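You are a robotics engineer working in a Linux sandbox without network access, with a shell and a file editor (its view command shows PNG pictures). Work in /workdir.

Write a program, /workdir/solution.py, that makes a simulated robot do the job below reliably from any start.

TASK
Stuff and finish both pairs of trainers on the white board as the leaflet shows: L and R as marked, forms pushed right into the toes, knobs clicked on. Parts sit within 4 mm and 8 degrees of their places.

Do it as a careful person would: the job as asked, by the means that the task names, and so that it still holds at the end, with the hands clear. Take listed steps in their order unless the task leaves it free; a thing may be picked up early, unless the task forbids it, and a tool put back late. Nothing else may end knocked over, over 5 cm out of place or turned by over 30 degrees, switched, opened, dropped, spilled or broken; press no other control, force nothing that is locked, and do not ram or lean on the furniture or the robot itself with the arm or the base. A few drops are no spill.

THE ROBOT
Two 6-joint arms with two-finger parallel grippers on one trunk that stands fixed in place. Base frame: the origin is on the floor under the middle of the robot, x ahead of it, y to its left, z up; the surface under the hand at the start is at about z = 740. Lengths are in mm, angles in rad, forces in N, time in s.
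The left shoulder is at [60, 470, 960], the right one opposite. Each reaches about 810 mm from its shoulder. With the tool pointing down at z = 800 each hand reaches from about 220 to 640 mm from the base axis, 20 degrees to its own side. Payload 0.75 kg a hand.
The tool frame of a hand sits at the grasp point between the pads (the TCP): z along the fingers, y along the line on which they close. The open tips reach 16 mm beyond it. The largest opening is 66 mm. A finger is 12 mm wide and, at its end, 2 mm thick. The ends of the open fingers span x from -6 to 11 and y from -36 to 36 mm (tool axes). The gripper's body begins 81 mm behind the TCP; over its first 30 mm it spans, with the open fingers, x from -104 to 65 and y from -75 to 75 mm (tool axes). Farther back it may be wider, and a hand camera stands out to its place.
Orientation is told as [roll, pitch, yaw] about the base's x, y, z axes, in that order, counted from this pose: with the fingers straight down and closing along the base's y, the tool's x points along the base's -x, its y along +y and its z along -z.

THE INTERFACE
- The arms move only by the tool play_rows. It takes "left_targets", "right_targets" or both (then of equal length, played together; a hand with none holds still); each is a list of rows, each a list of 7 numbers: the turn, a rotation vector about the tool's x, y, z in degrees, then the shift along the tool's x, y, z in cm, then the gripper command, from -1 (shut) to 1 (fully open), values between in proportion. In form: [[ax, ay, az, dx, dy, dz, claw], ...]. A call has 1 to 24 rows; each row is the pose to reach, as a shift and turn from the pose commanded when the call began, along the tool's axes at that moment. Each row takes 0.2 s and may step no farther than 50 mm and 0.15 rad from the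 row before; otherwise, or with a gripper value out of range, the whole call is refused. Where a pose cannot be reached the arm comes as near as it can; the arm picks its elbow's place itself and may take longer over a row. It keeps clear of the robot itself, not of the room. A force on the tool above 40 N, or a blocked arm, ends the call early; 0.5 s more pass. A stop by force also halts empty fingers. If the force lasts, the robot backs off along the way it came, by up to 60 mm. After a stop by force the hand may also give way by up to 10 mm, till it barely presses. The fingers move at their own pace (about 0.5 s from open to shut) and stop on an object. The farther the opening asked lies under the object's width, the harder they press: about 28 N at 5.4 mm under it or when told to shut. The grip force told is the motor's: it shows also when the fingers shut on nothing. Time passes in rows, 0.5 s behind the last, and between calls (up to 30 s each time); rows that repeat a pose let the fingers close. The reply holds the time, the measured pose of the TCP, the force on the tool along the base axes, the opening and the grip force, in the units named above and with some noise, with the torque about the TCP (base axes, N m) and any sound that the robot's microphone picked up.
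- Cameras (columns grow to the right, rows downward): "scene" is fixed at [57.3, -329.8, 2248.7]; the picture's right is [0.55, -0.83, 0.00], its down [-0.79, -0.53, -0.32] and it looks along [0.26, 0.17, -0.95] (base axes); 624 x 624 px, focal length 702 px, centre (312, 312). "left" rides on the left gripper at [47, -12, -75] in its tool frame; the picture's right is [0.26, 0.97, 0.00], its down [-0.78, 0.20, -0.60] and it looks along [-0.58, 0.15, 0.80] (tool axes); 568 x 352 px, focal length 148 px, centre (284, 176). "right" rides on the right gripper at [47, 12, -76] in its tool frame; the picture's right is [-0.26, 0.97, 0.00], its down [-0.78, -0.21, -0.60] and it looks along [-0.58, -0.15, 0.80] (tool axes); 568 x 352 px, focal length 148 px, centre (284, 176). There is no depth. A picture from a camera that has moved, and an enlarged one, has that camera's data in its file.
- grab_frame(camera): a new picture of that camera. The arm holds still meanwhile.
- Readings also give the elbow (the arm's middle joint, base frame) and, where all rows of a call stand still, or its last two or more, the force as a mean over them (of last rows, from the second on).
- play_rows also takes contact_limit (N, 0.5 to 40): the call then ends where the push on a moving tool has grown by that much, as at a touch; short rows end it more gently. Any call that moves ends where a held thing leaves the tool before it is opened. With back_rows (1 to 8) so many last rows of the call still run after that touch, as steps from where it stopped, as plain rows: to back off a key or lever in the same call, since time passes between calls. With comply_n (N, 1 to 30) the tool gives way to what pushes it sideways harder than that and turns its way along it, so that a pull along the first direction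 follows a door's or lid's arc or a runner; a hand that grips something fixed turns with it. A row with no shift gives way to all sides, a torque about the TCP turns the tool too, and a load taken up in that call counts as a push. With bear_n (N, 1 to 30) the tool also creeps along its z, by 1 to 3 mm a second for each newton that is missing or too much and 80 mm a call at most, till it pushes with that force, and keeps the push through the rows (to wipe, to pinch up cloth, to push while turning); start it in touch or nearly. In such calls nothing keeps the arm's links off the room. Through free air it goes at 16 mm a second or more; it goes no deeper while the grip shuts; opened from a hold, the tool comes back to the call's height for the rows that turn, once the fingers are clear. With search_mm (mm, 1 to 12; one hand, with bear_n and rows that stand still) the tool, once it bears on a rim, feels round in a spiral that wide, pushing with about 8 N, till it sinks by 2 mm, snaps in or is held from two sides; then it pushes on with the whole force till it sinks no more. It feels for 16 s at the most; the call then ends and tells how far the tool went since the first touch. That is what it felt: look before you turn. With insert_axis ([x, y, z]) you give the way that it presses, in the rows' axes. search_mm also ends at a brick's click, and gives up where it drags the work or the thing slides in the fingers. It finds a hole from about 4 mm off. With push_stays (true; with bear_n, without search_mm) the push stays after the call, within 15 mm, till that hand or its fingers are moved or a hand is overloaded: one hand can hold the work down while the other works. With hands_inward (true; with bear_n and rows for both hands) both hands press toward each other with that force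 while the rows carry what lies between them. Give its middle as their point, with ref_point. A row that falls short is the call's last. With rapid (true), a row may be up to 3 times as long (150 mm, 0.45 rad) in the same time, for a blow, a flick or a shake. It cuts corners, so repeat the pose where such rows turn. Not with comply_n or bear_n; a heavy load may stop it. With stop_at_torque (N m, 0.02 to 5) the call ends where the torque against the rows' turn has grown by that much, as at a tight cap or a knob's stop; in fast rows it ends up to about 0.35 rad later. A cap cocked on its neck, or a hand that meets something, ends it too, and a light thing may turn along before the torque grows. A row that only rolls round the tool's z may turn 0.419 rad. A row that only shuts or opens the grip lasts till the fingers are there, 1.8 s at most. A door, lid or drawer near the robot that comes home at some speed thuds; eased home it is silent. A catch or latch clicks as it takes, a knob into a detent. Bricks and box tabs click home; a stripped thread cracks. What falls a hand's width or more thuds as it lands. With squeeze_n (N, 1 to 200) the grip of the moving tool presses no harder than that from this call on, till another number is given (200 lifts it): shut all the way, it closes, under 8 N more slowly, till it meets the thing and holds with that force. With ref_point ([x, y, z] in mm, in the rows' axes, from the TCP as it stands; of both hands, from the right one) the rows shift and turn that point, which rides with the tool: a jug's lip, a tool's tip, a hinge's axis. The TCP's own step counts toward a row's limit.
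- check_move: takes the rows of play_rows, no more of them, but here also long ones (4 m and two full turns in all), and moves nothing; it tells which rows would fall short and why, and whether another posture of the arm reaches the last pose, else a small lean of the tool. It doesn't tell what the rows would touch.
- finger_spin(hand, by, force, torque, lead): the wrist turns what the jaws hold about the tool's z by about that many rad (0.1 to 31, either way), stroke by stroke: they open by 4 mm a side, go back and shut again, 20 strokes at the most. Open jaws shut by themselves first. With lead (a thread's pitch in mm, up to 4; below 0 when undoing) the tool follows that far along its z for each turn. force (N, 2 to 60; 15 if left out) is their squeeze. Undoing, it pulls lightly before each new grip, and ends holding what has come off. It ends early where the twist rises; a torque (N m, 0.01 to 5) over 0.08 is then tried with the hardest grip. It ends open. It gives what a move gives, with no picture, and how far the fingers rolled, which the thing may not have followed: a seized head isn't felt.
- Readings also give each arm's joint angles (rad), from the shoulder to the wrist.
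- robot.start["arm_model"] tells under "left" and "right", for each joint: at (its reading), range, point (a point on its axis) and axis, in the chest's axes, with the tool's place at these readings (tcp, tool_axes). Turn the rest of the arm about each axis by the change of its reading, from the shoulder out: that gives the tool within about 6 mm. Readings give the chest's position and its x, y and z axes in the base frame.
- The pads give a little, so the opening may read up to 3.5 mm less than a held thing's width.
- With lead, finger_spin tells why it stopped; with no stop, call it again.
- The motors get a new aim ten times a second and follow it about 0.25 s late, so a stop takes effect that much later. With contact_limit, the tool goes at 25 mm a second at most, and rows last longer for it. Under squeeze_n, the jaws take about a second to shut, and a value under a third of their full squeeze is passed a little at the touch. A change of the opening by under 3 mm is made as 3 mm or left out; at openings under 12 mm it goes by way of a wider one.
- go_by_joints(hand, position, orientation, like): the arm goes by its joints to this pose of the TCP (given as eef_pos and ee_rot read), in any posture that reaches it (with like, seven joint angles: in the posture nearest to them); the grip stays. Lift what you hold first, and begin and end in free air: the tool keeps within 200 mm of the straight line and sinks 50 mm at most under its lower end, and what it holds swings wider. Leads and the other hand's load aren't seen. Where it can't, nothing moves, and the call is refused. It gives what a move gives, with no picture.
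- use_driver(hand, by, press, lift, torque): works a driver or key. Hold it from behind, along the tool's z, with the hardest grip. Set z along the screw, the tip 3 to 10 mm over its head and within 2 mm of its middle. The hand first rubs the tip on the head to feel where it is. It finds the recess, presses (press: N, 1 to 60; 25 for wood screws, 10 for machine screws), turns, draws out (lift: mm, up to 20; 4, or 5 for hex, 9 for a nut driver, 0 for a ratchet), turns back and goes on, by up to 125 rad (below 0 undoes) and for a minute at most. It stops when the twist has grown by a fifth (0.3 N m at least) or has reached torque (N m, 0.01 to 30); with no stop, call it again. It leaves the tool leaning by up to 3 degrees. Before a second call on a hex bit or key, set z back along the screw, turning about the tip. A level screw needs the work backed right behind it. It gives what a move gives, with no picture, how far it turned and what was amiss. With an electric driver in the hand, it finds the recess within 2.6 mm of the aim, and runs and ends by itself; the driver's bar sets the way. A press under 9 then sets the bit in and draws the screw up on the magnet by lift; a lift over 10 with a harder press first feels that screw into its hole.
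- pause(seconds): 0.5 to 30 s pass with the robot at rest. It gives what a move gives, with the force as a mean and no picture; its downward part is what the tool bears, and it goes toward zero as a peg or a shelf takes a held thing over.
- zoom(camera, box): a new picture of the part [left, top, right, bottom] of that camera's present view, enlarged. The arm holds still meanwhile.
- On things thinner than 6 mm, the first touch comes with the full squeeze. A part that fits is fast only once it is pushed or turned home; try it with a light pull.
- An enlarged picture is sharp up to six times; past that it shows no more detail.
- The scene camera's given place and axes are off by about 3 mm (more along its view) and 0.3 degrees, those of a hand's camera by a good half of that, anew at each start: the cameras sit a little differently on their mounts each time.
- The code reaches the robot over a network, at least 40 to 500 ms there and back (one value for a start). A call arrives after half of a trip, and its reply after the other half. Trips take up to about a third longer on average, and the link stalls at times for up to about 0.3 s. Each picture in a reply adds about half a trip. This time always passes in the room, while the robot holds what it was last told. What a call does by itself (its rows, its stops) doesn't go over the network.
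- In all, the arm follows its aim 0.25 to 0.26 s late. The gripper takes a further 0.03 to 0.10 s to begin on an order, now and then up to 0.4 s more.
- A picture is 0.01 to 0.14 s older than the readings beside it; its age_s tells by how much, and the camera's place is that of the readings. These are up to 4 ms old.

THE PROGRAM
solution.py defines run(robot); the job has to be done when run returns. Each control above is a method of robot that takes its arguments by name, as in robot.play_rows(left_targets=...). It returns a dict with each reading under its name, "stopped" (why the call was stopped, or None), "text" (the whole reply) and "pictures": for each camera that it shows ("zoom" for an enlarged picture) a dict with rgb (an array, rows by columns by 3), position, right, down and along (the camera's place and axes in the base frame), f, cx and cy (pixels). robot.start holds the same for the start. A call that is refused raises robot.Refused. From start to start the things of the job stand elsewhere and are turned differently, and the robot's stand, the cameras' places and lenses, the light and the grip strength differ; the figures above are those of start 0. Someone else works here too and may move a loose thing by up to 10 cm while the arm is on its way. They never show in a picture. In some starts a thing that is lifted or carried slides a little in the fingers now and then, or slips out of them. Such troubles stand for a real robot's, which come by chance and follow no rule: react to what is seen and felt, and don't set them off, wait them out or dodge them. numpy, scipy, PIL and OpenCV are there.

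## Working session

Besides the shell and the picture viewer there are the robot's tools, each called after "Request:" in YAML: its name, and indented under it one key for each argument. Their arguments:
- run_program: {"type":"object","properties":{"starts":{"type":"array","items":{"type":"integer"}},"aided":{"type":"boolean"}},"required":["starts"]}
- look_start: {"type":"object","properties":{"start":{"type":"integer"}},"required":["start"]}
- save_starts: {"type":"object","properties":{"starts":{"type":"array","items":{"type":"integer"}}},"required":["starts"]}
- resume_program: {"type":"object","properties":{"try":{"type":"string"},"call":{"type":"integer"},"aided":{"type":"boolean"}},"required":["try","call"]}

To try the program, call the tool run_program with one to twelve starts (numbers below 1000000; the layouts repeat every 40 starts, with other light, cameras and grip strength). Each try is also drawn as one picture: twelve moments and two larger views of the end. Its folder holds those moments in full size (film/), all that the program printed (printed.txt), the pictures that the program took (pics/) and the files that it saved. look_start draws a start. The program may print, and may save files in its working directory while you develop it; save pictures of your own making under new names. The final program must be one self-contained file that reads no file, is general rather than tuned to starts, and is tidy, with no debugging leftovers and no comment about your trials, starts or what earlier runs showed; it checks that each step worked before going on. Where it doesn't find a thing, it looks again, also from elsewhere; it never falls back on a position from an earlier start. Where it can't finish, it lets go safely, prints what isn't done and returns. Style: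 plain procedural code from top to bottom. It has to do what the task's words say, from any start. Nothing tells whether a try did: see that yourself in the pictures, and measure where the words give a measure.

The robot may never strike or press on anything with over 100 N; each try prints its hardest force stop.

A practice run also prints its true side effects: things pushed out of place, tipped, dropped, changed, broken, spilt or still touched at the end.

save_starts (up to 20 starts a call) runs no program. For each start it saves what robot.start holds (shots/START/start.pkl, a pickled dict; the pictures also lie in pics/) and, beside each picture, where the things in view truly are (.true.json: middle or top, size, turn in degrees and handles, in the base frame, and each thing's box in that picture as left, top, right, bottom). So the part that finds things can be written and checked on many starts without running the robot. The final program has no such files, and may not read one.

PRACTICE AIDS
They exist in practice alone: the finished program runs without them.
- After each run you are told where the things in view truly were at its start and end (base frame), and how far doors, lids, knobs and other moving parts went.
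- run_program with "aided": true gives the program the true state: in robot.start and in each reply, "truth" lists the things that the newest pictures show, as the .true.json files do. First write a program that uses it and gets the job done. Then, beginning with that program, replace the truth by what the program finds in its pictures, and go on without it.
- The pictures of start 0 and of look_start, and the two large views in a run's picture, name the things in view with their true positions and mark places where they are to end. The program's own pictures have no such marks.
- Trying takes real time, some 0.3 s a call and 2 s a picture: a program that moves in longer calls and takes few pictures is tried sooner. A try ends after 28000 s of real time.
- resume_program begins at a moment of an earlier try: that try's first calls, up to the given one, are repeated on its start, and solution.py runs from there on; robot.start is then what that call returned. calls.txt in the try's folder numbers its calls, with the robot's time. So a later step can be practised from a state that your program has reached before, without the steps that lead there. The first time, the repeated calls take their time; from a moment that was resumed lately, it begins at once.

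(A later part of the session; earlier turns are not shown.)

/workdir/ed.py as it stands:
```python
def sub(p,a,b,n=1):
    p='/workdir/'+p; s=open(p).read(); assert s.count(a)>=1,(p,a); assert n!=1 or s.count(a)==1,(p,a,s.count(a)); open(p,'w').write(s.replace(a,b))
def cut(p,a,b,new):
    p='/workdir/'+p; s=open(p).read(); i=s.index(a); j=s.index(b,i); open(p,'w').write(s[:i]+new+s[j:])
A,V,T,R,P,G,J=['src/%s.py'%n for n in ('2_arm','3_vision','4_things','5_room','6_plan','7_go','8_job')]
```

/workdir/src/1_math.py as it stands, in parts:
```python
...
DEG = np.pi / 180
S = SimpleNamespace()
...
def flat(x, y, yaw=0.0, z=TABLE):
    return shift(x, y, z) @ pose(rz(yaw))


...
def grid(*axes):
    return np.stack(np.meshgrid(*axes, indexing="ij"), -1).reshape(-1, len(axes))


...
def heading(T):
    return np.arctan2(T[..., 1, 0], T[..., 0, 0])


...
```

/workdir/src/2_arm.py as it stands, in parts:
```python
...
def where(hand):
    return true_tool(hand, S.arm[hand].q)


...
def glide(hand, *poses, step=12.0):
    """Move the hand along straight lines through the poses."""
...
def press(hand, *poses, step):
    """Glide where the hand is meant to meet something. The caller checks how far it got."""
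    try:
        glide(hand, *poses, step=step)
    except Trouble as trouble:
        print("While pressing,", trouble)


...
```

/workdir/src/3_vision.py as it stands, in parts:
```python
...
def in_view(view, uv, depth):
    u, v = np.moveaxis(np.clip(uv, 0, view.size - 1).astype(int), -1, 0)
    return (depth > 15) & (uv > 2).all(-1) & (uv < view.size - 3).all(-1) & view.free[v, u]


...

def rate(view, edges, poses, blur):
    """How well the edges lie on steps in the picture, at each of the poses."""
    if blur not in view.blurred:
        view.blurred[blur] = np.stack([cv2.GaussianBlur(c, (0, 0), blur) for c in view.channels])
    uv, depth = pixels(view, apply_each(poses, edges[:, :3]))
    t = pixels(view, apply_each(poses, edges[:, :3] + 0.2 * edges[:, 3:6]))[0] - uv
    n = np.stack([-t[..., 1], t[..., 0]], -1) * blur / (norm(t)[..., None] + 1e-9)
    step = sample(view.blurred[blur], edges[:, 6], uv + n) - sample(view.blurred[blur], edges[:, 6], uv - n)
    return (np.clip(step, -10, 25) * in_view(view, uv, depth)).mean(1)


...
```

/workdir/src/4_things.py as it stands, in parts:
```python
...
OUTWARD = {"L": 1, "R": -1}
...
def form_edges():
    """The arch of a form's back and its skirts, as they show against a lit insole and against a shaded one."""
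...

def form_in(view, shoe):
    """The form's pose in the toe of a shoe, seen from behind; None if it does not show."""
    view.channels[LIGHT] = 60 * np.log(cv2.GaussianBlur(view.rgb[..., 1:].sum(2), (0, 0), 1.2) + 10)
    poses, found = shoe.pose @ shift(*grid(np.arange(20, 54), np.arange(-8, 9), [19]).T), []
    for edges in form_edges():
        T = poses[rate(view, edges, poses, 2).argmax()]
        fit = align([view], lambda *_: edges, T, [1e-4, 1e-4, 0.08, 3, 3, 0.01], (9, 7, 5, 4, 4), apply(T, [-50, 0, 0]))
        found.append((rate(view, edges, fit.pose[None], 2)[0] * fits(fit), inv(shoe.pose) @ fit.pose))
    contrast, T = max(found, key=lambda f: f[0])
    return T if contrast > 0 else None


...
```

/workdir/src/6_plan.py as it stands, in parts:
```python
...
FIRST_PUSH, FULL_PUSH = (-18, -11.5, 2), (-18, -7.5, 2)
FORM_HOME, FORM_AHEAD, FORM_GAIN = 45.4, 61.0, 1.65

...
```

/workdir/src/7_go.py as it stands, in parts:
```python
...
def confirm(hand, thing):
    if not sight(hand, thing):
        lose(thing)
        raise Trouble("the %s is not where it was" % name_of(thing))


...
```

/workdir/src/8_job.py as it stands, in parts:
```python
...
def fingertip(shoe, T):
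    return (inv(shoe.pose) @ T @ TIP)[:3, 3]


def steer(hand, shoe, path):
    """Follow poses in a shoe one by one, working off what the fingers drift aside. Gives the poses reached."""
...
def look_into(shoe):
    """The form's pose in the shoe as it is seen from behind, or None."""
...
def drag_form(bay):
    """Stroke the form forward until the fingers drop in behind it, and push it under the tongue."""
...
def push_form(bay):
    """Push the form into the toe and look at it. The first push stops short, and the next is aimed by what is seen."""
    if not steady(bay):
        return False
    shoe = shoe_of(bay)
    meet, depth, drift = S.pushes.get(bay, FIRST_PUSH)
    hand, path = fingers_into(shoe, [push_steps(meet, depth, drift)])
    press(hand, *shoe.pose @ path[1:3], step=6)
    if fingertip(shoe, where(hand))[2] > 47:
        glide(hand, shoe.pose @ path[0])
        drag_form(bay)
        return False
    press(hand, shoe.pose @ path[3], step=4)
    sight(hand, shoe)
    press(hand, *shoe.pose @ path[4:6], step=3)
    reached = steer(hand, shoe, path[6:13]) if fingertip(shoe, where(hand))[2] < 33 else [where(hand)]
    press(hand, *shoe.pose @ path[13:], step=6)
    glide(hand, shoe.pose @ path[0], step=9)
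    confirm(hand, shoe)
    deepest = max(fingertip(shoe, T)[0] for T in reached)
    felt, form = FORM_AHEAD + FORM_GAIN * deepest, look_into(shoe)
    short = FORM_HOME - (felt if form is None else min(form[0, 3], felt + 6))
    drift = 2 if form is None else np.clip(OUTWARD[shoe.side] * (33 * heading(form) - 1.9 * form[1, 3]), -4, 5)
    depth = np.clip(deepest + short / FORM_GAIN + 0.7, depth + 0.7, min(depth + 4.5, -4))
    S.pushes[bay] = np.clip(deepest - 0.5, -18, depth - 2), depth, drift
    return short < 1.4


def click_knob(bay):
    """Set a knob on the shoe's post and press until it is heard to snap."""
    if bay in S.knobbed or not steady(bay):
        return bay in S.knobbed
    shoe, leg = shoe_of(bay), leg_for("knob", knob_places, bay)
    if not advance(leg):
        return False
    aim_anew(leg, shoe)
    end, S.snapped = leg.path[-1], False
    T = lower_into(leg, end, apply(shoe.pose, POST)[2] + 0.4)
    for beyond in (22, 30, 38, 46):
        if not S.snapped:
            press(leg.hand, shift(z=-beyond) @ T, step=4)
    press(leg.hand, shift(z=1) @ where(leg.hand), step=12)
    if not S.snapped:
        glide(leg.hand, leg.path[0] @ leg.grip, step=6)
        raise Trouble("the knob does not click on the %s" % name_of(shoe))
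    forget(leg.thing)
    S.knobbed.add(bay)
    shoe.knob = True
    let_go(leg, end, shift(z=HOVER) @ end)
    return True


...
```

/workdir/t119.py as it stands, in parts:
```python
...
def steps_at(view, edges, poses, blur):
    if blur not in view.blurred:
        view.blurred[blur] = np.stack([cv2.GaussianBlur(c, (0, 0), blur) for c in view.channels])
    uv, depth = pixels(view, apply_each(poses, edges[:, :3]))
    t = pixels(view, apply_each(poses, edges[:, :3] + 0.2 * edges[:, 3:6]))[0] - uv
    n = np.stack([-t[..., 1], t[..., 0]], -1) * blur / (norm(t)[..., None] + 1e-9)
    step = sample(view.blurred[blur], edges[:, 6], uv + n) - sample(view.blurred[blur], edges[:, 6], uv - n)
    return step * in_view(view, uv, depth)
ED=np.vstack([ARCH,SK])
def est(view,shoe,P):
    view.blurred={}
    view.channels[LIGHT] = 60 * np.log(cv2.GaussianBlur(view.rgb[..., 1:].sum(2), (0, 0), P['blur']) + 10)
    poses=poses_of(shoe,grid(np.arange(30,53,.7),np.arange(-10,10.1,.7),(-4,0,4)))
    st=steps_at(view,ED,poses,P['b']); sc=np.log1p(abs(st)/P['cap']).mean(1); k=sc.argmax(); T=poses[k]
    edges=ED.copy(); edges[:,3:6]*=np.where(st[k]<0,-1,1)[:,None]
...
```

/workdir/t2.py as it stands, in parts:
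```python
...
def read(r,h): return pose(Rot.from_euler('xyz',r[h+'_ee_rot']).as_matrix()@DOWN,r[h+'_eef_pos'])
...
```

```bash
cd /workdir; cat src/7_go.py; cat src/5_room.py
```

```text
# ---------------------------------------------------------------- going about

def park_angles(hand):
    return inverse(hand, tool([130, -720 * SIDE[hand], 1020], -1.3 * SIDE[hand]))


def travel(hand, end):
    """Go to a posture by a clear route. An empty hand keeps above all that might lie on the table."""
    arm, leg = S.arm[hand], S.arm[hand].leg
    if leg is None:
        path = route(hand, arm.q, end, room_without(floor=100), 66)
    else:
        path = route(hand, arm.q, end, room_without(leg.thing), leg.grips.widths[1],
                     apply(inv(leg.grip), SOLID[leg.thing.kind][::7]), leg.thing.kind == "shoe")
    if path is None:
        raise Trouble("the %s hand has no clear way" % hand)
    follow(hand, path)
    if arm.lost:
        jump(hand, end)


def park(*hands):
    for hand in hands:
        if abs(S.arm[hand].q - park_angles(hand)).max() > 0.1:
            travel(hand, park_angles(hand))


def reach(hand, T, opening=None):
    """Bring a hand to a pose in free air, with the other one out of the way. The fingers widen only there."""
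    arm = S.arm[hand]
    park(*SIDE.keys() - {hand})
    if opening is not None:
        arm.claw = min(arm.claw, opening / 33 - 1)
    travel(hand, joints_for(hand, T))
    if opening is not None and arm.claw < opening / 33 - 1:
        set_claw(hand, opening)


def find_board():
    """Find the board with the scene camera, if need be near where a hand's camera sees it."""
    for hand in SIDE:
        jump(hand, park_angles(hand))
    if fix_board(spot_board(look("scene"))):
        return True
    for hand in SIDE:
        jump(hand, inverse(hand, tool([340, -100 * SIDE[hand], 1060], 0.0, -10 * DEG)))
        rough = spot_board(look(hand))
        jump(hand, park_angles(hand))
        if fix_board(spot_board(look("scene", box_corners(rough, (-190, -260, 0), (190, 260, 20))))):
            return True
    raise Trouble("the board is not to be seen")


def calibrate(hand):
    """Learn the arm's errors by looking at the empty board from several postures."""
    arm, middle = S.arm[hand], apply(S.board, [-30, -40 * SIDE[hand], TOP])
    way, room = bearing(hand, middle), room_without(floor=100)
    for aside, lean, roll in np.array([(0, 35, 0), (55, 35, -10), (0, 12, 70), (-55, 35, 10), (-35, 45, -50), (30, 45, 70),
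                                       (0, 15, -30), (-30, 25, 0), (30, 25, 0), (0, 20, 30), (-70, 25, 0), (70, 25, 0)]) * DEG:
        T = tool(middle, way + aside, lean, roll) @ shift(z=-165 / np.cos(lean) ** 0.7)
        T = shift(*-max(norm(wrist(hand, T)) - 580, 0) * np.array([np.cos(way), np.sin(way), 0])) @ T
        if len(arm.sightings) < 7 and np.isfinite(strain(hand, T[None])) and hand_clearance(room, hand, T, 66) >= 15:
            reach(hand, T)
            view = look(hand, box_corners(S.board, (-130, -205, 0), (130, 205, 20)))
            sight_board(hand, view, (0.14, 0.07, 0.04, 0.03, 0)[min(len(arm.sightings), 4)])
    if len(arm.sightings) < 4:
        raise Trouble("the %s camera does not find the board" % hand)


# ---------------------------------------------------------------- keeping track of things

def all_found():
    return not any(lacking(kind) for kind in ("shoe", "form", "knob", "ring", "card"))


def lose(thing):
    """Give up the known place of a thing."""
    forget(thing)
    S.missed_at = thing.pose[:3, 3]


def go_to_look(poses, costs=0.0):
    """Bring the open hand that gets there best to one of the poses. Gives that hand, or None."""
    room = room_without(floor=100)
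    costs = costs + np.array([strain(hand, poses[None]) + crowding(hand_clearance(room, hand, poses, 66) - 5) for hand in SIDE])
    if not np.isfinite(costs.min()):
        return None
    side, k = np.unravel_index(costs.argmin(), costs.shape)
    reach(list(SIDE)[side], poses[k], 66)
    return list(SIDE)[side]


def look_from_above(spot):
    """A view of the table around a spot, or None."""
    hand = go_to_look(flat(*spot[:2], np.arange(24) * np.pi / 12) @ tool((-130, 0, 230), 0.0, -10 * DEG))
    return hand and look(hand, box_corners(flat(*spot[:2]), (-120, -120, 0), (120, 120, 40)))


def survey():
    """Find what is lacking: in the scene camera's view, then from above where that view is hidden or it was missed."""
    clear_hands()
    view = look_over_table()
    for thing in [t for t in S.things if t.kind == "shoe" or not t.placed]:
        fit = refine([view], thing, thing.pose)
        if fit.shown > 30 and fit.share < 0.35:
            lose(thing)
    find_loose(view)
    spots = apply(S.board, grid((-170, -30, 90), np.arange(-520, 521, 130), [0]))
    seen = [in_view(view, *pixels(view, spot + block((-60, -60, 5), (60, 60, 5), 15))).mean() for spot in spots]
    far = 0.003 * spots[:, 0] if S.missed_at is None else 0.01 * norm(spots - S.missed_at)
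    for spot in spots[np.argsort(seen + far)]:
        view = None if all_found() else look_from_above(spot)
        if view is not None:
            find_loose(view)


def sight(hand, thing, radius=7):
    """Measure a thing anew with the hand's camera. Tells whether it was there."""
    region = box_corners(thing.pose, (-10, -25, 55), (85, 25, 75)) if thing.kind == "shoe" else solid_of(thing)
    view = look(hand, np.vstack([region + 15, region - 15]))
    leg = S.arm[hand].leg
    if leg is not None:
        hide(view, apply(where(hand) @ inv(leg.grip), SOLID[leg.thing.kind] * 1.05))
    return locate(view, thing, radius) or locate(view, thing, 18)


def confirm(hand, thing):
    if not sight(hand, thing):
        lose(thing)
        raise Trouble("the %s is not where it was" % name_of(thing))


# ---------------------------------------------------------------- picking up and setting down

def go_over(leg):
    """Hover over the thing and check where it is."""
    reach(leg.hand, shift(z=HOVER) @ leg.thing.pose @ leg.grip, leg.grips.opening)
    confirm(leg.hand, leg.thing)


def holds(leg):
    return leg.grips.widths[0] < S.arm[leg.hand].width < leg.grips.widths[1]


def check_hold(leg):
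    if not holds(leg):
        raise Trouble("the %s is not held well" % name_of(leg.thing))


def measure_grip(leg):
    """Correct the grip by how the held thing shows in the hand's camera."""
    hand, thing = leg.hand, leg.thing
    T = where(hand) @ inv(leg.grip)
    view = look(hand, apply(T, np.vstack([SOLID[thing.kind] + 12, SOLID[thing.kind] - 12])))
    fit = align([view], lambda view, T: edges_of(thing, view, T), T, [0.06] * 3 + [3] * 3, (16, 11, 8, 5, 4, 3), view.hand[:3, 3])
    if fits(fit):
        leg.grip = inv(fit.pose) @ view.hand


def come_down(hand, T):
    glide(hand, shift(z=12) @ T)
    settle(hand, shift(z=12) @ T)
    glide(hand, T, step=5)


def take(leg, lift=HOVER):
    """Grip the thing that the hand hovers over and lift it."""
    hand, thing, arm = leg.hand, leg.thing, S.arm[leg.hand]
    T = thing.pose @ leg.grip
    come_down(hand, T)
    settle(hand, T, 2.2, 3)
    miss = (inv(T) @ where(hand))[:3, 3]
    if norm(miss) > 5:
        raise Trouble("something keeps the hand from the %s" % name_of(thing))
    leg.grip, leg.origin, leg.taken, arm.leg = leg.grip @ shift(miss[0], 0, miss[2]), thing.pose, T, leg
    set_claw(hand, 0)
    if not holds(leg):
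        let_go(leg, thing.pose, shift(z=HOVER) @ thing.pose)
        thing.misses.append((hand, T))
        raise Trouble("the fingers miss the %s" % name_of(thing))
    arm.load = float(thing.kind == "shoe")
    glide(hand, shift(z=min(lift, 20)) @ T, step=6)
    glide(hand, shift(z=lift) @ T)
    check_hold(leg)


def fetch(leg):
    """Pick the thing up and carry it to the start of its path."""
    take(leg)
    reach(leg.hand, leg.path[0] @ leg.grip)
    check_hold(leg)


def let_go(leg, T, away):
    """Open the fingers on the thing at pose T and withdraw to where it would have the pose away."""
    hand, arm = leg.hand, S.arm[leg.hand]
    leg.thing.pose, arm.leg, arm.load = T, None, 0.0
    set_claw(hand, leg.grips.parting)
    for _ in range(4):
        if arm.width < leg.grips.parting - 3:
            # The fingers have spread against something and would take it along.
            set_claw(hand, leg.grips.widths[0])
            glide(hand, shift(z=4) @ where(hand))
            set_claw(hand, leg.grips.parting)
    glide(hand, away @ leg.grip, step=9)


def set_down(leg, T):
    come_down(leg.hand, T @ leg.grip)
    S.arm[leg.hand].load = 0.0
    settle(leg.hand, T @ leg.grip, 1.0, 3)
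    let_go(leg, T, shift(z=HOVER) @ T)


def advance(leg):
    """Do one leg. Tells whether the thing now hangs over its goal."""
    if leg is None:
        raise Trouble("no grip and no way are free")
    go_over(leg)
    fetch(leg)
    if not leg.last:
        set_down(leg, leg.path[-1])
    return leg.last


def shift_to(thing, places, grips=None):
    """Do one leg toward one of the places on the table. Tells whether the thing has been set down there."""
    leg = plan(thing, places, grips=grips) if places else None
    if advance(leg):
        set_down(leg, leg.path[-1])
        confirm(leg.hand, thing)
    return leg.last


SPIRAL = np.array([shift(*1.5 * n ** 0.5 * rz(2.4 * n)[:2, 0]) for n in range(19)])


def dip(leg, end, rim):
    """Lower the held thing from just over a rim to its end pose. Tells whether the hand got there."""
    hand, T = leg.hand, end @ leg.grip
    over = shift(z=rim + 4 - apply(end, SOLID[leg.thing.kind])[:, 2].min()) @ T
    if not (holds(leg) and allowed(joints_for(hand, np.array([over, T])), 0.01).all()):
        return False
    glide(hand, over, step=8)
    settle(hand, over, 1.0)
    press(hand, shift(z=-1.5) @ T, step=3)
    return holds(leg) and where(hand)[2, 3] < T[2, 3] + 3


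def seek(leg, end, rim):
    """Dip the held thing around its end pose until it goes in. Gives the hand's pose there, or None."""
    return next((aside @ end @ leg.grip for aside in SPIRAL if dip(leg, aside @ end, rim)), None)


def lower_into(leg, end, rim):
    T = seek(leg, end, rim)
    if T is None:
        raise Trouble("the %s does not go in" % name_of(leg.thing))
    return T


def put_back(leg):
    """Return the held thing to where it was taken. One that has swivelled is turned back as far as the arm can."""
    swivelled = pose((leg.taken @ inv(leg.grip))[:3, :3], leg.origin[:3, 3])
    for share in (0, 0.5, 1):
        over, T = from_over(between(leg.origin, swivelled, share)).path
        if np.isfinite(strain(leg.hand, np.array([over, T]) @ leg.grip)):
            break
    reach(leg.hand, over @ leg.grip)
    if leg.thing.kind == "card" and seek(leg, T, T[2, 3] + 15) is not None:
        let_go(leg, T, over)
    else:
        set_down(leg, T)


def unload():
    """Set down what a hand still holds, right below it."""
    for hand, arm in S.arm.items():
        if arm.leg is not None:
            T = where(hand) @ inv(arm.leg.grip)
            points = apply(T, SOLID[arm.leg.thing.kind])
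            drop = shift(z=np.max(room_without(arm.leg.thing)[cells_of(points)][:, 0] - points[:, 2]))
            press(hand, drop @ where(hand), step=5)
            let_go(arm.leg, drop @ T, T)
    return True


def clear_hands():
    """Leave nothing in the hands and take them out of the way."""
    for arm in S.arm.values():
        if arm.leg is not None and arm.width > 4:
            put_back(arm.leg)
        elif arm.leg is not None:
            lose(arm.leg.thing)
            arm.leg, arm.load = None, 0.0
    park(*SIDE)
    return True


# ---------------------------------------------------------------- keeping clear
# The room is a map of heights. Widened by each radius, it tells how far a point is from everything.

CELL, MAP_CORNER, MAP_SHAPE = 2.5, np.array([-100.0, -900.0]), (440, 720)
RADII = np.array([0, 2.5, 5, 7.5, 10, 15, 20], np.float32)


def shell(low, high, step=10.0):
    points = block(low, high, step)
    return points[((points == low) | (points == high)).any(1)]


def hand_shape(hand, opening):
    """Points on the fingers, their rail, the two cameras and the wrist, in the tool frame."""
    fingers = [(x, side * (opening / 2 + y), 16 - s) for s in range(0, 90, 6) for side in (-1, 1)
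               for x in np.linspace(max(-3 - 0.47 * s, -28), min(7 + 0.38 * s, 33), 2 + s // 12)
               for y in np.linspace(0, min(2 + 0.45 * s, 32), 2 + s // 18)]
    y = 12 * SIDE[hand]
    return np.vstack([fingers, shell((-25, -80, -99), (28, 80, -73)), shell((-112, -25, -138), (-55, 25, -95)),
                      shell((38, y - 12, -95), (65, y + 12, -70)), shell((-35, -35, -220), (22, 35, -99), 14)])


def bare_room():
    """The heights of the table, the board, the leaflet, the benches beside and the robot's stand."""
    cells = MAP_CORNER + CELL * grid(*map(np.arange, MAP_SHAPE))
    x, y = (apply(inv(S.board), np.c_[cells, np.zeros(len(cells))])[:, :2]).T
    from_base = np.hypot(cells[:, 0] - 60, abs(cells[:, 1]) - 470)
    layers = [BOARD_TOP * ((abs(x) < 129) & (abs(y) < 203)), SLOT_TOP * ((abs(x - SLOT) < 8) & (abs(y) < 31)),
              PEG_TOP * (np.hypot(x - PEGS["black"][0], abs(y) - PEGS["black"][1]) < 5),
              np.clip(2.1 * (x - 135), 0, 290) * (abs(y) < 320), 100 * (abs(y) > 680), 600 * (x > 400),
              (PLATE[1] - TABLE) * (cells[:, 0] < PLATE[0]), 120 * (from_base < 110), 230 * (from_base < 70)]
    return TABLE + np.max(layers, axis=0).reshape(MAP_SHAPE).astype(np.float32)


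def cells_of(points):
    i = np.clip(((points[..., :2] - MAP_CORNER) / CELL + 0.5).astype(int), 0, np.array(MAP_SHAPE) - 1)
    return i[..., 0], i[..., 1]


def room_without(*left_out, floor=0.0):
    """The widened height maps with all things but some, and nothing lower than floor over the table."""
    heights = np.maximum(S.room, np.float32(TABLE + floor))
    for thing in S.things:
        if all(thing is not other for other in left_out):
            points = solid_of(thing)
            np.maximum.at(heights, cells_of(points), points[:, 2].astype(np.float32))
    discs = [cv2.getStructuringElement(cv2.MORPH_ELLIPSE, (int(2 * r / CELL) + 1,) * 2) for r in RADII]
    return np.stack([cv2.dilate(heights, disc) for disc in discs], -1)


def clearance(room, poses, points, lift=0.0):
    """How far the points stay from everything at each pose, up to the largest radius."""
    placed = apply_each(poses, points).astype(np.float32)
    over = (placed[..., 2] + np.float32(lift))[..., None] - room[cells_of(placed)]
    return np.minimum(over, RADII).max(-1).min(-1)


def hand_clearance(room, hand, poses, opening):
    """The hand's clearance; the fingertips may come right down to what they reach for."""
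    points = hand_shape(hand, opening)
    return clearance(room, poses, points, np.clip(0.2 * (points[:, 2] + 24), 0, 8))


# ---------------------------------------------------------------- routes through free air

def raised_path(hand, start, end, rise, turn):
    """Up by rise, across and down. With a turn the hand keeps its tilt, else the wrist's joints turn evenly."""
    u = np.linspace(-0.25, 1.25, 73)
    t, up = np.clip(u, 0, 1), np.clip(3 - 4 * abs(u - 0.5), 0, 1)
    even = start + t[:, None] * (end - start)
    poses = forward(hand, even)
    w = wrist(hand, poses)
    longest = max(norm(w).max(), 590)
    w[:, 2] += rise * up
    w *= np.minimum(1, longest / norm(w))[:, None]
    R = poses[:, :3, :3]
    if turn is not None:
        R = rz(turn * t) @ R[0]
        R = Rotation.from_rotvec(t[:, None] * rotvec(poses[-1] @ pose(R[-1].T))).as_matrix() @ R
    path = inverse(hand, pose(R, shoulder(hand) + w + HAND * R[..., 2]))
    return path if turn is not None else np.c_[path[:, :3], even[:, 3:]]


def route(hand, start, end, room, opening, cargo=None, level=False):
    """The lowest clear way between two postures as rows of joint angles, slower near things; or None."""
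    turns = [None]
    if level:
        short = heading(forward(hand, end) @ inv(forward(hand, start)))
        turns = [short, short - 2 * np.pi * np.sign(short)]
    for rise in (0, 25, 55, 90, 130, 190):
        for turn in turns:
            path = raised_path(hand, start, end, rise, turn)
            if not allowed(path).all() and allowed(start) or abs(np.diff(path, axis=0)).max() > 0.45:
                continue
            poses = true_tool(hand, path)
            gaps = hand_clearance(room, hand, poses, opening)
            if cargo is not None:
                gaps = np.minimum(gaps, clearance(room, poses, cargo))
            if gaps[12:-12].min() < 10 or gaps[:12].min() < min(gaps[0], 10) - 3 or gaps[-12:].min() < min(gaps[-1], 10) - 3:
                continue
            pace = np.max([apart(poses[1:], poses[:-1]) / np.clip(2.2 * gaps[1:], 16, 44),
                           norm(rotvec(inv(poses[:-1]) @ poses[1:])) / 0.13, abs(np.diff(path, axis=0)).max(1) / 0.25], 0)
            along = np.r_[0, np.cumsum(pace + 1e-6)]
            return resample(path, along, np.linspace(0, along[-1], int(along[-1]) + 2)[1:])
    return None
```

```bash
cd /workdir; cat src/1_math.py src/2_arm.py
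```

```text
"""Stuff and finish two pairs of trainers on the white board, in the leaflet's order.

Lengths are in mm and angles in rad. Poses are 4x4 matrices in the base frame.
The frame of a thing has its origin on its underside, x toward its toe and z up.
"""
from types import SimpleNamespace

import cv2
import numpy as np
from scipy.ndimage import maximum_filter1d
from scipy.optimize import least_squares, linear_sum_assignment
from scipy.spatial.transform import Rotation

TABLE = 740.0
SIDE = {"left": -1, "right": 1}
DOWN = np.diag([-1.0, 1.0, -1.0])
DEG = np.pi / 180
S = SimpleNamespace()


class Trouble(Exception):
    """A step did not work out."""


# ---------------------------------------------------------------- poses
# Most of these also take stacks of angles or poses.

def plane_turn(a, i, j):
    R = np.zeros(np.shape(a) + (3, 3)) + np.eye(3)
    R[..., i, i] = R[..., j, j] = np.cos(a)
    R[..., j, i], R[..., i, j] = np.sin(a), -np.sin(a)
    return R


def rx(a):
    return plane_turn(a, 1, 2)


def ry(a):
    return plane_turn(a, 2, 0)


def rz(a):
    return plane_turn(a, 0, 1)


def pose(R=np.eye(3), p=(0, 0, 0)):
    T = np.zeros(np.broadcast_shapes(R.shape[:-2], np.shape(p)[:-1]) + (4, 4))
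    T[..., :3, :3], T[..., :3, 3], T[..., 3, 3] = R, p, 1
    return T


def shift(x=0.0, y=0.0, z=0.0):
    return pose(p=np.stack(np.broadcast_arrays(x, y, z), -1))


def flat(x, y, yaw=0.0, z=TABLE):
    return shift(x, y, z) @ pose(rz(yaw))


def inv(T):
    return np.linalg.inv(T)


def apply(T, points):
    return np.asarray(points, float) @ T[:3, :3].T + T[:3, 3]


def apply_each(poses, points):
    return points @ poses[..., :3, :3].swapaxes(-1, -2) + poses[..., None, :3, 3]


def rotvec(T):
    return Rotation.from_matrix(T[..., :3, :3]).as_rotvec()


def nudge(d, centre=np.zeros(3)):
    """The motion that turns by d[:3] about centre and then shifts by d[3:]."""
    R = Rotation.from_rotvec(d[:3]).as_matrix()
    return pose(R, centre + d[3:] - R @ centre)


def between(A, B, t):
    R = A[:3, :3] @ Rotation.from_rotvec(t * rotvec(inv(A) @ B)).as_matrix()
    return pose(R, A[:3, 3] + t * (B[:3, 3] - A[:3, 3]))


def norm(v):
    return np.linalg.norm(v, axis=-1)


def apart(A, B):
    return norm(A[..., :3, 3] - B[..., :3, 3])


def grid(*axes):
    return np.stack(np.meshgrid(*axes, indexing="ij"), -1).reshape(-1, len(axes))


def resample(rows, along, marks):
    return np.column_stack([np.interp(marks, along, column) for column in rows.T])


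def wrap(a):
    return (a + np.pi) % (2 * np.pi) - np.pi


def heading(T):
    return np.arctan2(T[..., 1, 0], T[..., 0, 0])


def tool(p, toward=0.0, lean=0.0, roll=0.0):
    """The hand at p, its fingers leaning from straight down toward an azimuth."""
    return pose(rz(toward) @ ry(-lean) @ rz(roll) @ DOWN, p)


# ---------------------------------------------------------------- arm model

UPPER, FOREARM, HAND = np.array([60.0, 0, 300]), 300.0, 199.8
TIP = shift(2, 0, 16)
LOW = np.array([-3.0, -1.75, 0.32, -2.9, 0.12, -2.97])
HIGH = np.array([3.0, 1.228, 3.0, 2.9, 2.12, 2.97])


def shoulder(hand):
    return np.array([60.0, -470.0 * SIDE[hand], 960.0])


def bearing(hand, p):
    return np.arctan2(*(np.asarray(p) - shoulder(hand))[1::-1])


def elbow(hand, q):
    return shoulder(hand) + rz(SIDE[hand] * q[0]) @ ry(q[1]) @ UPPER


def forward(hand, q):
    s, q = SIDE[hand], np.moveaxis(q, -1, 0)
    A = rz(s * q[0]) @ ry(q[1])
    B = A @ ry(q[2])
    R = B @ rz(s * q[3]) @ ry(q[4]) @ rz(s * q[5])
    return pose(R, shoulder(hand) + A @ UPPER + FOREARM * B[..., 2] + HAND * R[..., 2])


def wrist(hand, T):
    """Where the wrist is for a tool pose, from the shoulder."""
    return T[..., :3, 3] - HAND * T[..., :3, 2] - shoulder(hand)


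def inverse(hand, T):
    """The elbow-up joint angles for a tool pose; the arm is straight where the pose is too far."""
    s, upper, crook = SIDE[hand], norm(UPPER), np.arctan2(UPPER[0], UPPER[2])
    x, y, z = np.moveaxis(wrist(hand, T), -1, 0)
    c = np.clip((x * x + y * y + z * z - upper ** 2 - FOREARM ** 2) / (2 * upper * FOREARM), -1, 1)
    azimuth, bend = np.arctan2(y, x), np.arccos(c)
    rise = np.arctan2(np.hypot(x, y), z) - np.arctan2(FOREARM * np.sin(bend), upper + FOREARM * c)
    M = ry(-rise - bend) @ rz(-azimuth) @ T[..., :3, :3]
    return np.stack([s * azimuth, rise - crook, bend + crook, s * np.arctan2(M[..., 1, 2], M[..., 0, 2]),
                     np.arccos(np.clip(M[..., 2, 2], -1, 1)), s * np.arctan2(M[..., 2, 1], -M[..., 2, 0])], -1)


def allowed(q, excess=0.0):
    return ((q > LOW - excess) & (q < HIGH + excess)).all(-1)


# ---------------------------------------------------------------- true hand poses
# Each arm's errors are 18 numbers: joint offsets, the base's pose and the camera's seat.

ERROR_SIZE = np.r_[np.array([1.0, 0.6, 0.6, 2.5, 2.5, 2.5]) * DEG,
                   np.full(3, 0.25 * DEG), np.full(3, 6.0), np.full(3, 0.15 * DEG), np.full(3, 2.0)]


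def true_tool(hand, q, errors=None):
    e = S.arm[hand].errors if errors is None else errors
    return nudge(e[6:12], shoulder(hand)) @ forward(hand, q + e[:6])


def true_seat(hand, errors=None):
    e = S.arm[hand].errors if errors is None else errors
    return nudge(e[12:], S.arm[hand].seat[:3, 3]) @ S.arm[hand].seat


def joints_for(hand, T):
    """The joint readings at which the hand truly has pose T."""
    e = S.arm[hand].errors
    return inverse(hand, inv(nudge(e[6:12], shoulder(hand))) @ T) - e[:6]


def take_readings(reply):
    for hand, arm in S.arm.items():
        R = Rotation.from_euler("xyz", reply[hand + "_ee_rot"]).as_matrix() @ DOWN
        arm.read = pose(R, reply[hand + "_eef_pos"])
        rounded, exact = np.delete(reply[hand + "_joint angles"], 2), inverse(hand, arm.read)
        arm.q = exact if abs(exact - rounded).max() < 0.01 else rounded
        arm.width = reply[hand + "_gripper_width"]
    S.snapped |= "snap" in reply["text"] or "click" in reply["text"]


def where(hand):
    return true_tool(hand, S.arm[hand].q)


def fit_errors(hand):
    """Fit the arm's errors to every sighting of the board."""
    arm = S.arm[hand]

    def misfit(x):
        e = x * ERROR_SIZE
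        seat = true_seat(hand, e)
        out = [x]
        for q, seen, weight in arm.sightings:
            C = true_tool(hand, q, e) @ seat
            out.append(weight @ np.r_[rotvec(C @ inv(seen)), C[:3, 3] - seen[:3, 3]])
        return np.concatenate(out)

    arm.errors = least_squares(misfit, arm.errors / ERROR_SIZE, loss="soft_l1", f_scale=2, max_nfev=12).x * ERROR_SIZE


# ---------------------------------------------------------------- moving
# A joint stops short of its command by its friction and the arm's weight, so every row leads it by that much.

LEVER = np.array([650, 650, 450, 150, 200, 20])
SIX = np.arange(6)


def leads(hand, q):
    """How far each joint's command has to be ahead of it, for a falling and for a rising angle."""
    upper, fore = (ry(q[1]) @ UPPER)[0] / 300, np.sin(q[1] + q[2])
    out = (rz(-SIDE[hand] * q[0]) @ forward(hand, q)[:3, 2])[0]
    load = S.arm[hand].load * np.array([upper + fore + 0.7 * out, fore + 0.7 * out])
    return np.array([[-2.6, -9.6 - 28 * upper - 16.3 * fore - 4.8 * out - 2.5 * load[0],
                      -4.3 - 11.2 * fore - 3 * out - 2.5 * load[1], -2.9, -3.9, -1.9],
                     [2.8, 0.5 - 7.5 * upper - 0.5 * load[0], -1.7 + 2.3 * fore + 3 * out - 0.5 * load[1],
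                      2.2, 4.7, 3.3]]) / 1000


def lose_commands():
    """After a stop, both arms are commanded to where they stand, which is known only roughly."""
    for arm in S.arm.values():
        arm.aim, arm.command, arm.lost = arm.q, arm.read, True


def play(hand, commands, **options):
    """Play commanded joint angles as rows."""
    arm = S.arm[hand]
    poses, last = [], arm.command
    for q in commands:
        T = forward(hand, q)
        n = int(max(apart(T, last) / 49, norm(rotvec(inv(last) @ T)) / 0.147)) + 1
        poses += [between(last, T, (i + 1) / n) for i in range(n)]
        last = T
    for i in range(0, len(poses), 24):
        steps = [inv(arm.command) @ T for T in poses[i:i + 24]]
        rows = [np.r_[rotvec(D) / DEG, D[:3, 3] / 10, arm.claw].tolist() for D in steps]
        reply = S.robot.play_rows(**{hand + "_targets": rows}, **options)
        take_readings(reply)
        if reply["stopped"] or "out of reach" in reply["text"]:
            lose_commands()
            raise Trouble("the %s arm was stopped: %s" % (hand, reply["stopped"] or "out of reach"))
        arm.command = poses[i:i + 24][-1]
    arm.aim = commands[-1]


def follow(hand, path, **options):
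    """Move through joint angles, leading each joint by its friction."""
    arm = S.arm[hand]
    lead, turned, commands = np.clip(arm.aim - arm.q, *leads(hand, arm.q)), arm.q.copy(), []
    for q in path:
        going = abs(q - turned) * LEVER > 0.35
        lead = np.where(going, leads(hand, q)[(q > turned).astype(int), SIX], lead)
        turned = np.where(going, q, turned)
        commands.append(turned + lead)
    play(hand, commands + commands[-1:], **options)


def glide(hand, *poses, step=12.0):
    """Move the hand along straight lines through the poses."""
    line = [where(hand)]
    for B in poses:
        A = line[-1]
        n = int(max(apart(A, B) / step, norm(rotvec(inv(A) @ B)) / min(0.11, step / 150))) + 1
        line += [between(A, B, (i + 1) / n) for i in range(n)]
    path = joints_for(hand, np.array(line))
    if not allowed(path[1:], 0.02).all() or abs(np.diff(path, axis=0)).max() > 0.6:
        raise Trouble("a pose is out of the %s arm's reach" % hand)
    follow(hand, np.clip(path[1:], LOW, HIGH))


def press(hand, *poses, step):
    """Glide where the hand is meant to meet something. The caller checks how far it got."""
    try:
        glide(hand, *poses, step=step)
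    except Trouble as trouble:
        print("While pressing,", trouble)


def settle(hand, T, within=1.5, tries=4):
    """Work off what is left between the hand and pose T, in free air."""
    trim = np.zeros(3)
    for i in range(tries):
        miss = T[:3, 3] - where(hand)[:3, 3]
        if norm(miss) < within:
            break
        trim += 0.5 * np.clip(miss, -4, 4) * (i > 0)
        glide(hand, shift(*trim) @ T)


def set_claw(hand, width, **options):
    """Open or shut the fingers to a width, the arm keeping still."""
    arm = S.arm[hand]
    arm.claw = float(np.clip(width / 33 - 1, -1, 1))
    play(hand, [arm.aim] * 3, **options)


def jump(hand, q):
    """Go by the joints in free air, which also makes the commanded pose known again."""
    arm = S.arm[hand]
    aim = q + leads(hand, q)[(q > arm.q).astype(int), SIX]
    T = forward(hand, aim)
    reply = S.robot.go_by_joints(hand=hand, position=T[:3, 3].tolist(), like=np.insert(aim, 2, 0).tolist(),
                                 orientation=Rotation.from_matrix(T[:3, :3] @ DOWN).as_euler("xyz").tolist())
    take_readings(reply)
    arm.aim, arm.command, arm.lost = aim, T, False
    if reply["stopped"]:
        lose_commands()


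def start_arms(robot):
    S.robot, S.snapped = robot, False
    S.arm = {hand: SimpleNamespace(errors=np.zeros(18), load=0.0, claw=1.0, sightings=[], leg=None)
             for hand in SIDE}
    take_readings(robot.start)
    for hand, arm in S.arm.items():
        arm.seat = inv(arm.read) @ camera_pose(robot.start["pictures"][hand])
    lose_commands()
```

```bash
cd /workdir; python3 - <<'E'
exec(open('/workdir/ed.py').read())
sub(V,'''def rate(view, edges, poses, blur):
    """How well the edges lie on steps in the picture, at each of the poses."""
''','''def steps_across(view, edges, poses, blur):
    """The picture's step across each of the edges, at each of the poses."""
''')
sub(V,'''    return (np.clip(step, -10, 25) * in_view(view, uv, depth)).mean(1)
''','''    return step * in_view(view, uv, depth)


def rate(view, edges, poses, blur):
    """How well the edges lie on steps in the picture, at each of the poses."""
    return np.clip(steps_across(view, edges, poses, blur), -10, 25).mean(1)
''')
sub(T,'''def form_in(view, shoe):
''','''def faint_form(view, shoe):
    """The form's pose by edges of either sense, as they show on a partly shaded insole; None if they are weak."""
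    x, y, yaw = grid(np.arange(30, 53, 0.6), np.arange(-9, 9.1, 0.6), np.arange(-6, 7, 2)).T
    poses = flat(x, y, yaw * DEG, 19)
    score = np.log1p(abs(steps_across(view, form_edges()[0], shoe.pose @ poses, 1)) / 2).mean(1) - 0.002 * yaw ** 2
    return poses[score.argmax()] if score.max() > 1.8 else None


def form_in(view, shoe):
''')
sub(T,'''    return T if contrast > 0 else None
''','''    return T if contrast > 0 else faint_form(view, shoe)
''')
sub(P,'FORM_HOME, FORM_AHEAD, FORM_GAIN = 45.4,','FORM_HOME, FORM_AHEAD, FORM_GAIN = 46.0,')
cut(J,'''    reached = steer(hand, shoe, path[6:13])''','''def click_knob''','''    if fingertip(shoe, where(hand))[2] > 33:
        glide(hand, *shoe.pose @ path[[4, 1, 0]], step=9)
        drag_form(bay)
        return False
    reached = steer(hand, shoe, path[6:13])
    press(hand, *shoe.pose @ path[13:], step=6)
    glide(hand, shoe.pose @ path[0], step=9)
    confirm(hand, shoe)
    deepest = max(fingertip(shoe, T)[0] for T in reached)
    felt, form = FORM_AHEAD + FORM_GAIN * deepest, look_into(shoe)
    short = FORM_HOME - (felt if form is None else min(form[0, 3], felt + 6))
    askew = form is not None and abs(form[1, 3]) > 2.2 and short > -1.2 and depth < -6
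    drift = 2 if form is None else np.clip(OUTWARD[shoe.side] * (33 * heading(form) - 1.9 * form[1, 3]), -4, 5)
    depth = np.clip(deepest + short / FORM_GAIN + 0.7, depth + 0.7, min(depth + 4.5, -4))
    S.pushes[bay] = np.clip(deepest - 0.5, -18, depth - 2), depth, drift
    return short < 0.9 and not askew


''')
E
cat exp/job.py | head -120; cat t116.py
```

```text
# full job with logging; RESUME = (run, checkpoint) continues from a checkpoint
def nearest_truth(kind, p):
    name = {'shoe': 'trainer'}.get(kind, kind)
    ts = truths(name) if S.robot.truth else []
    return min(ts, key=lambda t: norm(np.array(t['centre']) - p)) if ts else None
MID = dict(shoe=47, form=16, knob=5.75, ring=7, card=37.5, stand=9)
def vs_truth(kind, T):
    p = apply(T, [0, 0, MID[kind]]); t = nearest_truth(kind, p)
    if t is None: return ''
    c = np.array(t['centre']) + OFF
    yaw = wrap(heading(T) - (t['yaw'] + 90) * DEG) / DEG
    if kind == 'card': yaw = (yaw + 90) % 180 - 90
    return 'truth-me %s' % np.round(c - p, 1) + (' yaw %.1f' % -yaw if kind in ('shoe', 'form', 'card') else '') + ' tilt %d/%d' % (t['tilt'], np.arccos(min(1, T[2, 2])) / DEG)
def rel(T):
    D = inv(S.board) @ T
    return '(%.1f %.1f %.1f @%.1f)' % (*D[:3, 3], heading(D) / DEG)
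OFF = np.zeros(3)
def wrapped(name, after=None, before=None):
    f = globals()[name]
    def g(*a, **k):
        if before: before(*a)
        out = f(*a, **k)
        if after: after(out, *a)
        return out
    g.__name__ = name
    globals()[name] = g
LAST = {}; MOVES = open('moves.pkl', 'wb')
def in_shoe(shoe):
    if not S.robot.truth: return ''
    s = nearest_truth('shoe', shoe.pose[:3, 3] + [0, 0, 47]); f = nearest_truth('form', apply(shoe.pose, [10, 0, 35]))
    if s is None: return ''
    out = 'shoe %s tilt %d' % (rel(shift(*OFF) @ true_pose(s)), s['tilt'])
    if f is not None:
        c = apply(inv(true_pose(s)), f['centre'])
        if norm(c) < 120 and abs(c[1]) < 40: c[1] += {'L': -0.7, 'R': 0.7}[shoe.side]; out += ' form %s yaw %.0f tilt %d' % (np.round(c, 1), wrap((f['yaw'] - s['yaw']) * DEG) / DEG, f['tilt'])
    return out
BY_TRUTH = True
def true_form(shoe):
    if not S.robot.truth: return None
    s = nearest_truth('shoe', shoe.pose[:3, 3] + [0, 0, 47]); f = nearest_truth('form', apply(shoe.pose, [10, 0, 35]))
    if s is None or f is None: return None
    F = shift(y=-0.7 * OUTWARD[shoe.side]) @ inv(true_pose(s)) @ true_pose(f)
    return F if norm(F[:2, 3]) < 70 else None
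def peek(hand, tag):
    if AIDED: keep(look(hand, box_corners(where(hand), (-50, -55, -10), (50, 55, 60))), tag)
def set_off():
    global OFF
    d = [apply(t.pose, [0, 0, MID[t.kind]]) - nearest_truth(t.kind, t.pose[:3, 3])['centre'] for t in S.things if t.kind in ('knob', 'ring', 'form')] if S.robot.truth else []
    if d and not hasattr(S, 'off'): S.off = np.r_[np.median(d, 0)[:2], 0]
    OFF = getattr(S, 'off', OFF)
def tcard():
    t = truths('card') if S.robot.truth else []; t = [x for x in t if 'stand' not in x['name']]
    return '%s tilt %d yaw %d' % (apply(inv(S.board), np.array(t[0]['centre']) + OFF).round(1), t[0]['tilt'], t[0]['yaw']) if t else 'unseen'
def cstate(T):
    D = inv(S.board) @ T; z = D[:3, 2]
    return '%s tip %.1f back %.1f yaw %.1f' % (apply(D, [0, 0, 37.5]).round(1), np.arcsin(z[1]) / DEG, -np.arcsin(z[0]) / DEG, (heading(D) / DEG + 90) % 180 - 90)
def instrument():
    wrapped('fingers_into', lambda o, *a: LAST.update(hand=o[0]))
    wrapped('fingertip', lambda p, hand, shoe: LAST.setdefault('tips', []).append('%.1f,%.0f,%.0f' % tuple(p)))
    wrapped('push_form', lambda o, b: log('  pushed', o, ' '.join(LAST.pop('tips', [])), 'next', np.round(S.pushes.get(b, 0), 1)))
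    wrapped('look', lambda v, *a: LAST.update(view=v))
    wrapped('align', lambda f, *a: LAST.update(al=f))
    def after_depth(d, v, shoe):
        v.thing = pickle.loads(pickle.dumps(shoe)); keep(v, 'arch'); log('  RESULT seen', d is not None and '%.1f,%.1f,%.1f' % (*d[:2, 3], heading(d) / DEG), in_shoe(shoe))
    wrapped('form_in', after_depth)
    wrapped('look_over_table', lambda v: keep(v, 'table'))
    wrapped('refine', lambda f, *a: LAST.update(fit=f))
    wrapped('calibrate', lambda o, h: log('cal', h, len(S.arm[h].sightings), np.round([norm((true_tool(h, q) @ true_seat(h))[:3, 3] - seen[:3, 3]) for q, seen, w in S.arm[h].sightings], 1)))
    def after_survey(o):
        if AIDED: look('scene'); set_off()
        log('survey', all_found(), rel(np.eye(4)), ' '.join(name_of(t).replace(' ', '_') + rel(t.pose) for t in S.things) if not all_found() else '', 'off', OFF)
    wrapped('survey', after_survey)
    wrapped('look_from_above', lambda v, spot: (log('lookout', spot, v is not None), v is not None and keep(v, 'lookout')))
    def after_sight(ok, hand, thing, *a):
        v, f = LAST['view'], LAST['fit']; v.thing = pickle.loads(pickle.dumps(thing)); v.before = LAST['pose']; v.board = S.board; keep(v, 'sight_' + thing.kind)
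        log('  sight', name_of(thing), ok, '%d/%d' % (f.met, f.shown), rel(thing.pose), 'moved %s' % np.round((thing.pose - LAST['pose'])[:2, 3], 1), vs_truth(thing.kind, thing.pose))
    wrapped('sight', after_sight, lambda hand, thing, *a: LAST.update(pose=thing.pose))
    wrapped('go_over', before=lambda leg: log(' leg', name_of(leg.thing), 'cost %.1f' % leg.cost, leg.hand, int(np.argmin(abs(leg.grips.poses - leg.grip).sum((1, 2)))), 'to', rel(leg.path[-1]), '' if leg.last else 'REGRIP'))
    def held(leg, tag):
        peek(leg.hand, tag); log('  ' + tag, 'width', S.arm[leg.hand].width, 'q', S.arm[leg.hand].q, vs_truth(leg.thing.kind, where(leg.hand) @ inv(leg.grip)) if AIDED else '')
    wrapped('fetch', lambda o, leg: held(leg, 'held'))
    wrapped('seek', lambda T, leg, b, d: (log('  seek FAILED') if T is None else log('  seek aside', np.round((T - b @ leg.grip)[:2, 3], 1), 'lag %.1f' % (where(leg.hand) - T)[2, 3]), held(leg, 'in')))
    wrapped('let_go', before=lambda leg, T, away: log('  let go', diff(where(leg.hand), T @ leg.grip), S.arm[leg.hand].width))
    def after_drag(o, b):
        tips = ' '.join(LAST.pop('tips', []))
        if AIDED: peek(LAST['hand'], 'collar')
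        log('  dragged', tips, 'COLLAR', in_shoe(shoe_of(b)))
    wrapped('drag_form', after_drag)
    wrapped('plan_fingers', lambda o, *a: log('  fingers', '%.1f' % o[0], o[1]))
    def after_tip(p, hand, shoe):
        peek(hand, 'tip'); log('  tip', np.round(p, 1), in_shoe(shoe))
    wrapped('come_down', lambda o, hand, T: LAST.update(down=T))
    wrapped('take', before=lambda leg, *a: LAST.update(leg=leg))
    def rec_before(hand, path, *a): LAST['mv'] = dict(hand=hand, q0=S.arm[hand].q.copy(), aim0=S.arm[hand].aim.copy(), path=np.array(path), load=S.arm[hand].load, who=[f.name for f in traceback.extract_stack()[-8:-2] if f.name != 'g'], call=S.robot.n, clock=S.robot.clock)
    def rec_after(o, hand, path, *a): pickle.dump(dict(LAST['mv'], q=S.arm[hand].q, aim=S.arm[hand].aim, F=S.robot.last.get(hand + '_ft_force'), w=S.arm[hand].width), MOVES); MOVES.flush()
    wrapped('follow', rec_after, rec_before)
    wrapped('survey', before=lambda: log('RECOVER', *[h + ' ' + diff(where(h), LAST['down']) for h in SIDE if 'down' in LAST and apart(where(h), LAST['down']) < 40]))
    wrapped('measure_grip', lambda o, leg: (keep(LAST['view'], 'grip'), log('  grip', '%d/%d' % (LAST['al'].met, LAST['al'].shown), diff(inv(leg.grip), inv(LAST['grip'])))), lambda leg: LAST.update(grip=leg.grip))
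    wrapped('dip', lambda ok, leg, end, rim: leg.thing.kind == 'card' and log('  card to', cstate(end), ok, 'q', joints_for(leg.hand, end @ leg.grip)))
    wrapped('depth_in_mouth', lambda ok, leg: log('  mouth', ok, cstate(where(leg.hand) @ inv(leg.grip)), '| truth', tcard()))
    wrapped('match_card', lambda f, *a: (LAST.update(fit=f), log('  card seen', cstate(f.pose), '| truth', tcard())))
    wrapped('nudge_card', before=lambda c: log('  NUDGE'))
    global print
    print = lambda *a: (log(*a), _print(*a))
def experiment(robot):
    global AIDED
    AIDED = bool(robot.start.get('truth')) or RESUME is not None and FORCE_AIDED
    if RESUME:
        restore(robot, '/workdir/runs/%s/ck_%02d.pkl' % RESUME); first = RESUME[1]; set_off(); S.missed_at = getattr(S, 'missed_at', None)
        S.stand_was = getattr(S, 'stand_was', None); S.knobbed = getattr(S, 'knobbed', {b for b in range(4) if shoe_of(b).knob}); S.stands = getattr(S, 'stands', {b: shoe_of(b).pose for b in range(4)}); S.things = [t for t in S.things if t.kind != 'stand']
        S.felt = getattr(S, 'felt', set(S.stuffed)); S.pushes = getattr(S, 'pushes', {})
    else:
        start_arms(Counter(robot)); start_cameras(); S.things = []; S.stuffed = set(); S.knobbed = set(); S.stands = {}; S.felt = set(); S.pushes = {}; S.missed_at = S.stand_was = None; first = 0
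    instrument()
    if 'trial' in globals(): return trial()
    steps = list_steps()
    for i in range(first, min(len(steps), STOP)):
        if i > first: checkpoint('%02d' % i)
        log('STEP', i, steps[i][1].__name__, steps[i][2:], 'cpu %.0f' % time.process_time())
        if i == 0: persist(find_board)
import glob,re,sys,numpy as np,pickle
np.set_printoptions(precision=2,suppress=True,linewidth=200)
rows=[];done=[]
for run in sys.argv[1:]:
  for f in sorted(glob.glob('runs/%s_*/log.txt'%run)):
    for l in open(f):
        m=re.search(r'STEP \d+ push_form \((\d)',l)
        if m: bay=int(m.group(1)); seen=None; prev=None; o=1 if bay%2==0 else -1; k=0
        m=re.search(r'fingers \S+ (left|right)',l)
        if m: hand=m.group(1)
        m=re.search(r'RESULT seen ([-0-9.,]+)',l)
        if m: seen=np.array([float(x) for x in m.group(1).split(',')])*[1,o,o]
        if ' pushed ' in l and len(l.split('next')[0].split())>6:
            t=np.array([[float(x) for x in p.split(',')] for p in l.split('next')[0].split()[3:]])
            nx=[float(x) for x in l.split('next')[1].strip(' []\n').split()]
            cur=dict(S=seen,tip=t[-7:,0].max(),ty=o*t[-7:,1],nx=nx,o=o,done='True' in l,name=f.split('/')[1][:3]+'.'+f.split('/')[1][9:]+' %d'%bay,hand=hand,bay=bay,k=k)
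            if prev is not None and prev['S'] is not None and seen is not None: rows.append((prev,cur))
            if cur['done']: done.append(cur)
            prev=cur; seen=None; k+=1
pickle.dump((rows,done),open('w/push2.pkl','wb'))
D=np.array([c['S'] for c in done if c['S'] is not None]); print(len(done),len(D),D.mean(0),D.std(0)); print('y',np.sort(D[:,1])[[0,1,2,3,4,5,6,7,8,-5,-4,-3,-2,-1]])
for b in range(4): d=np.array([c['S'] for c in done if c['S'] is not None and c['bay']==b]); print(b,d.mean(0),d.std(0))
for k in (1,2):
    R=[r for r in rows if min(r[1]['k'],2)==k]; print('push',k+1,len(R))
    X=np.array([[1,p['S'][1],p['S'][2],p['nx'][2],c['S'][0]-p['S'][0]] for p,c in R])
    for j,n in ((1,'y'),(2,'yaw')):
        Y=np.array([c['S'][j] for p,c in R]); b=np.linalg.lstsq(X,Y,rcond=None)[0]; print(' ',n,'1,y1,yaw1,drift,dx',b,'res %.2f'%(Y-X@b).std(),'raw %.2f %.2f'%(Y.mean(),Y.std()))
    Y=np.array([c['S'][0] for p,c in R]); print('  x',np.mean([p['S'][0] for p,c in R]),'->',Y.mean(),Y.std(),Y.min(),Y.max())
for p,c in rows:
    if c['k']>=2: print(c['name'],c['hand'][0],p['S'],'tip',p['tip'],p['nx'],'->',c['S'],'tip',c['tip'])
```

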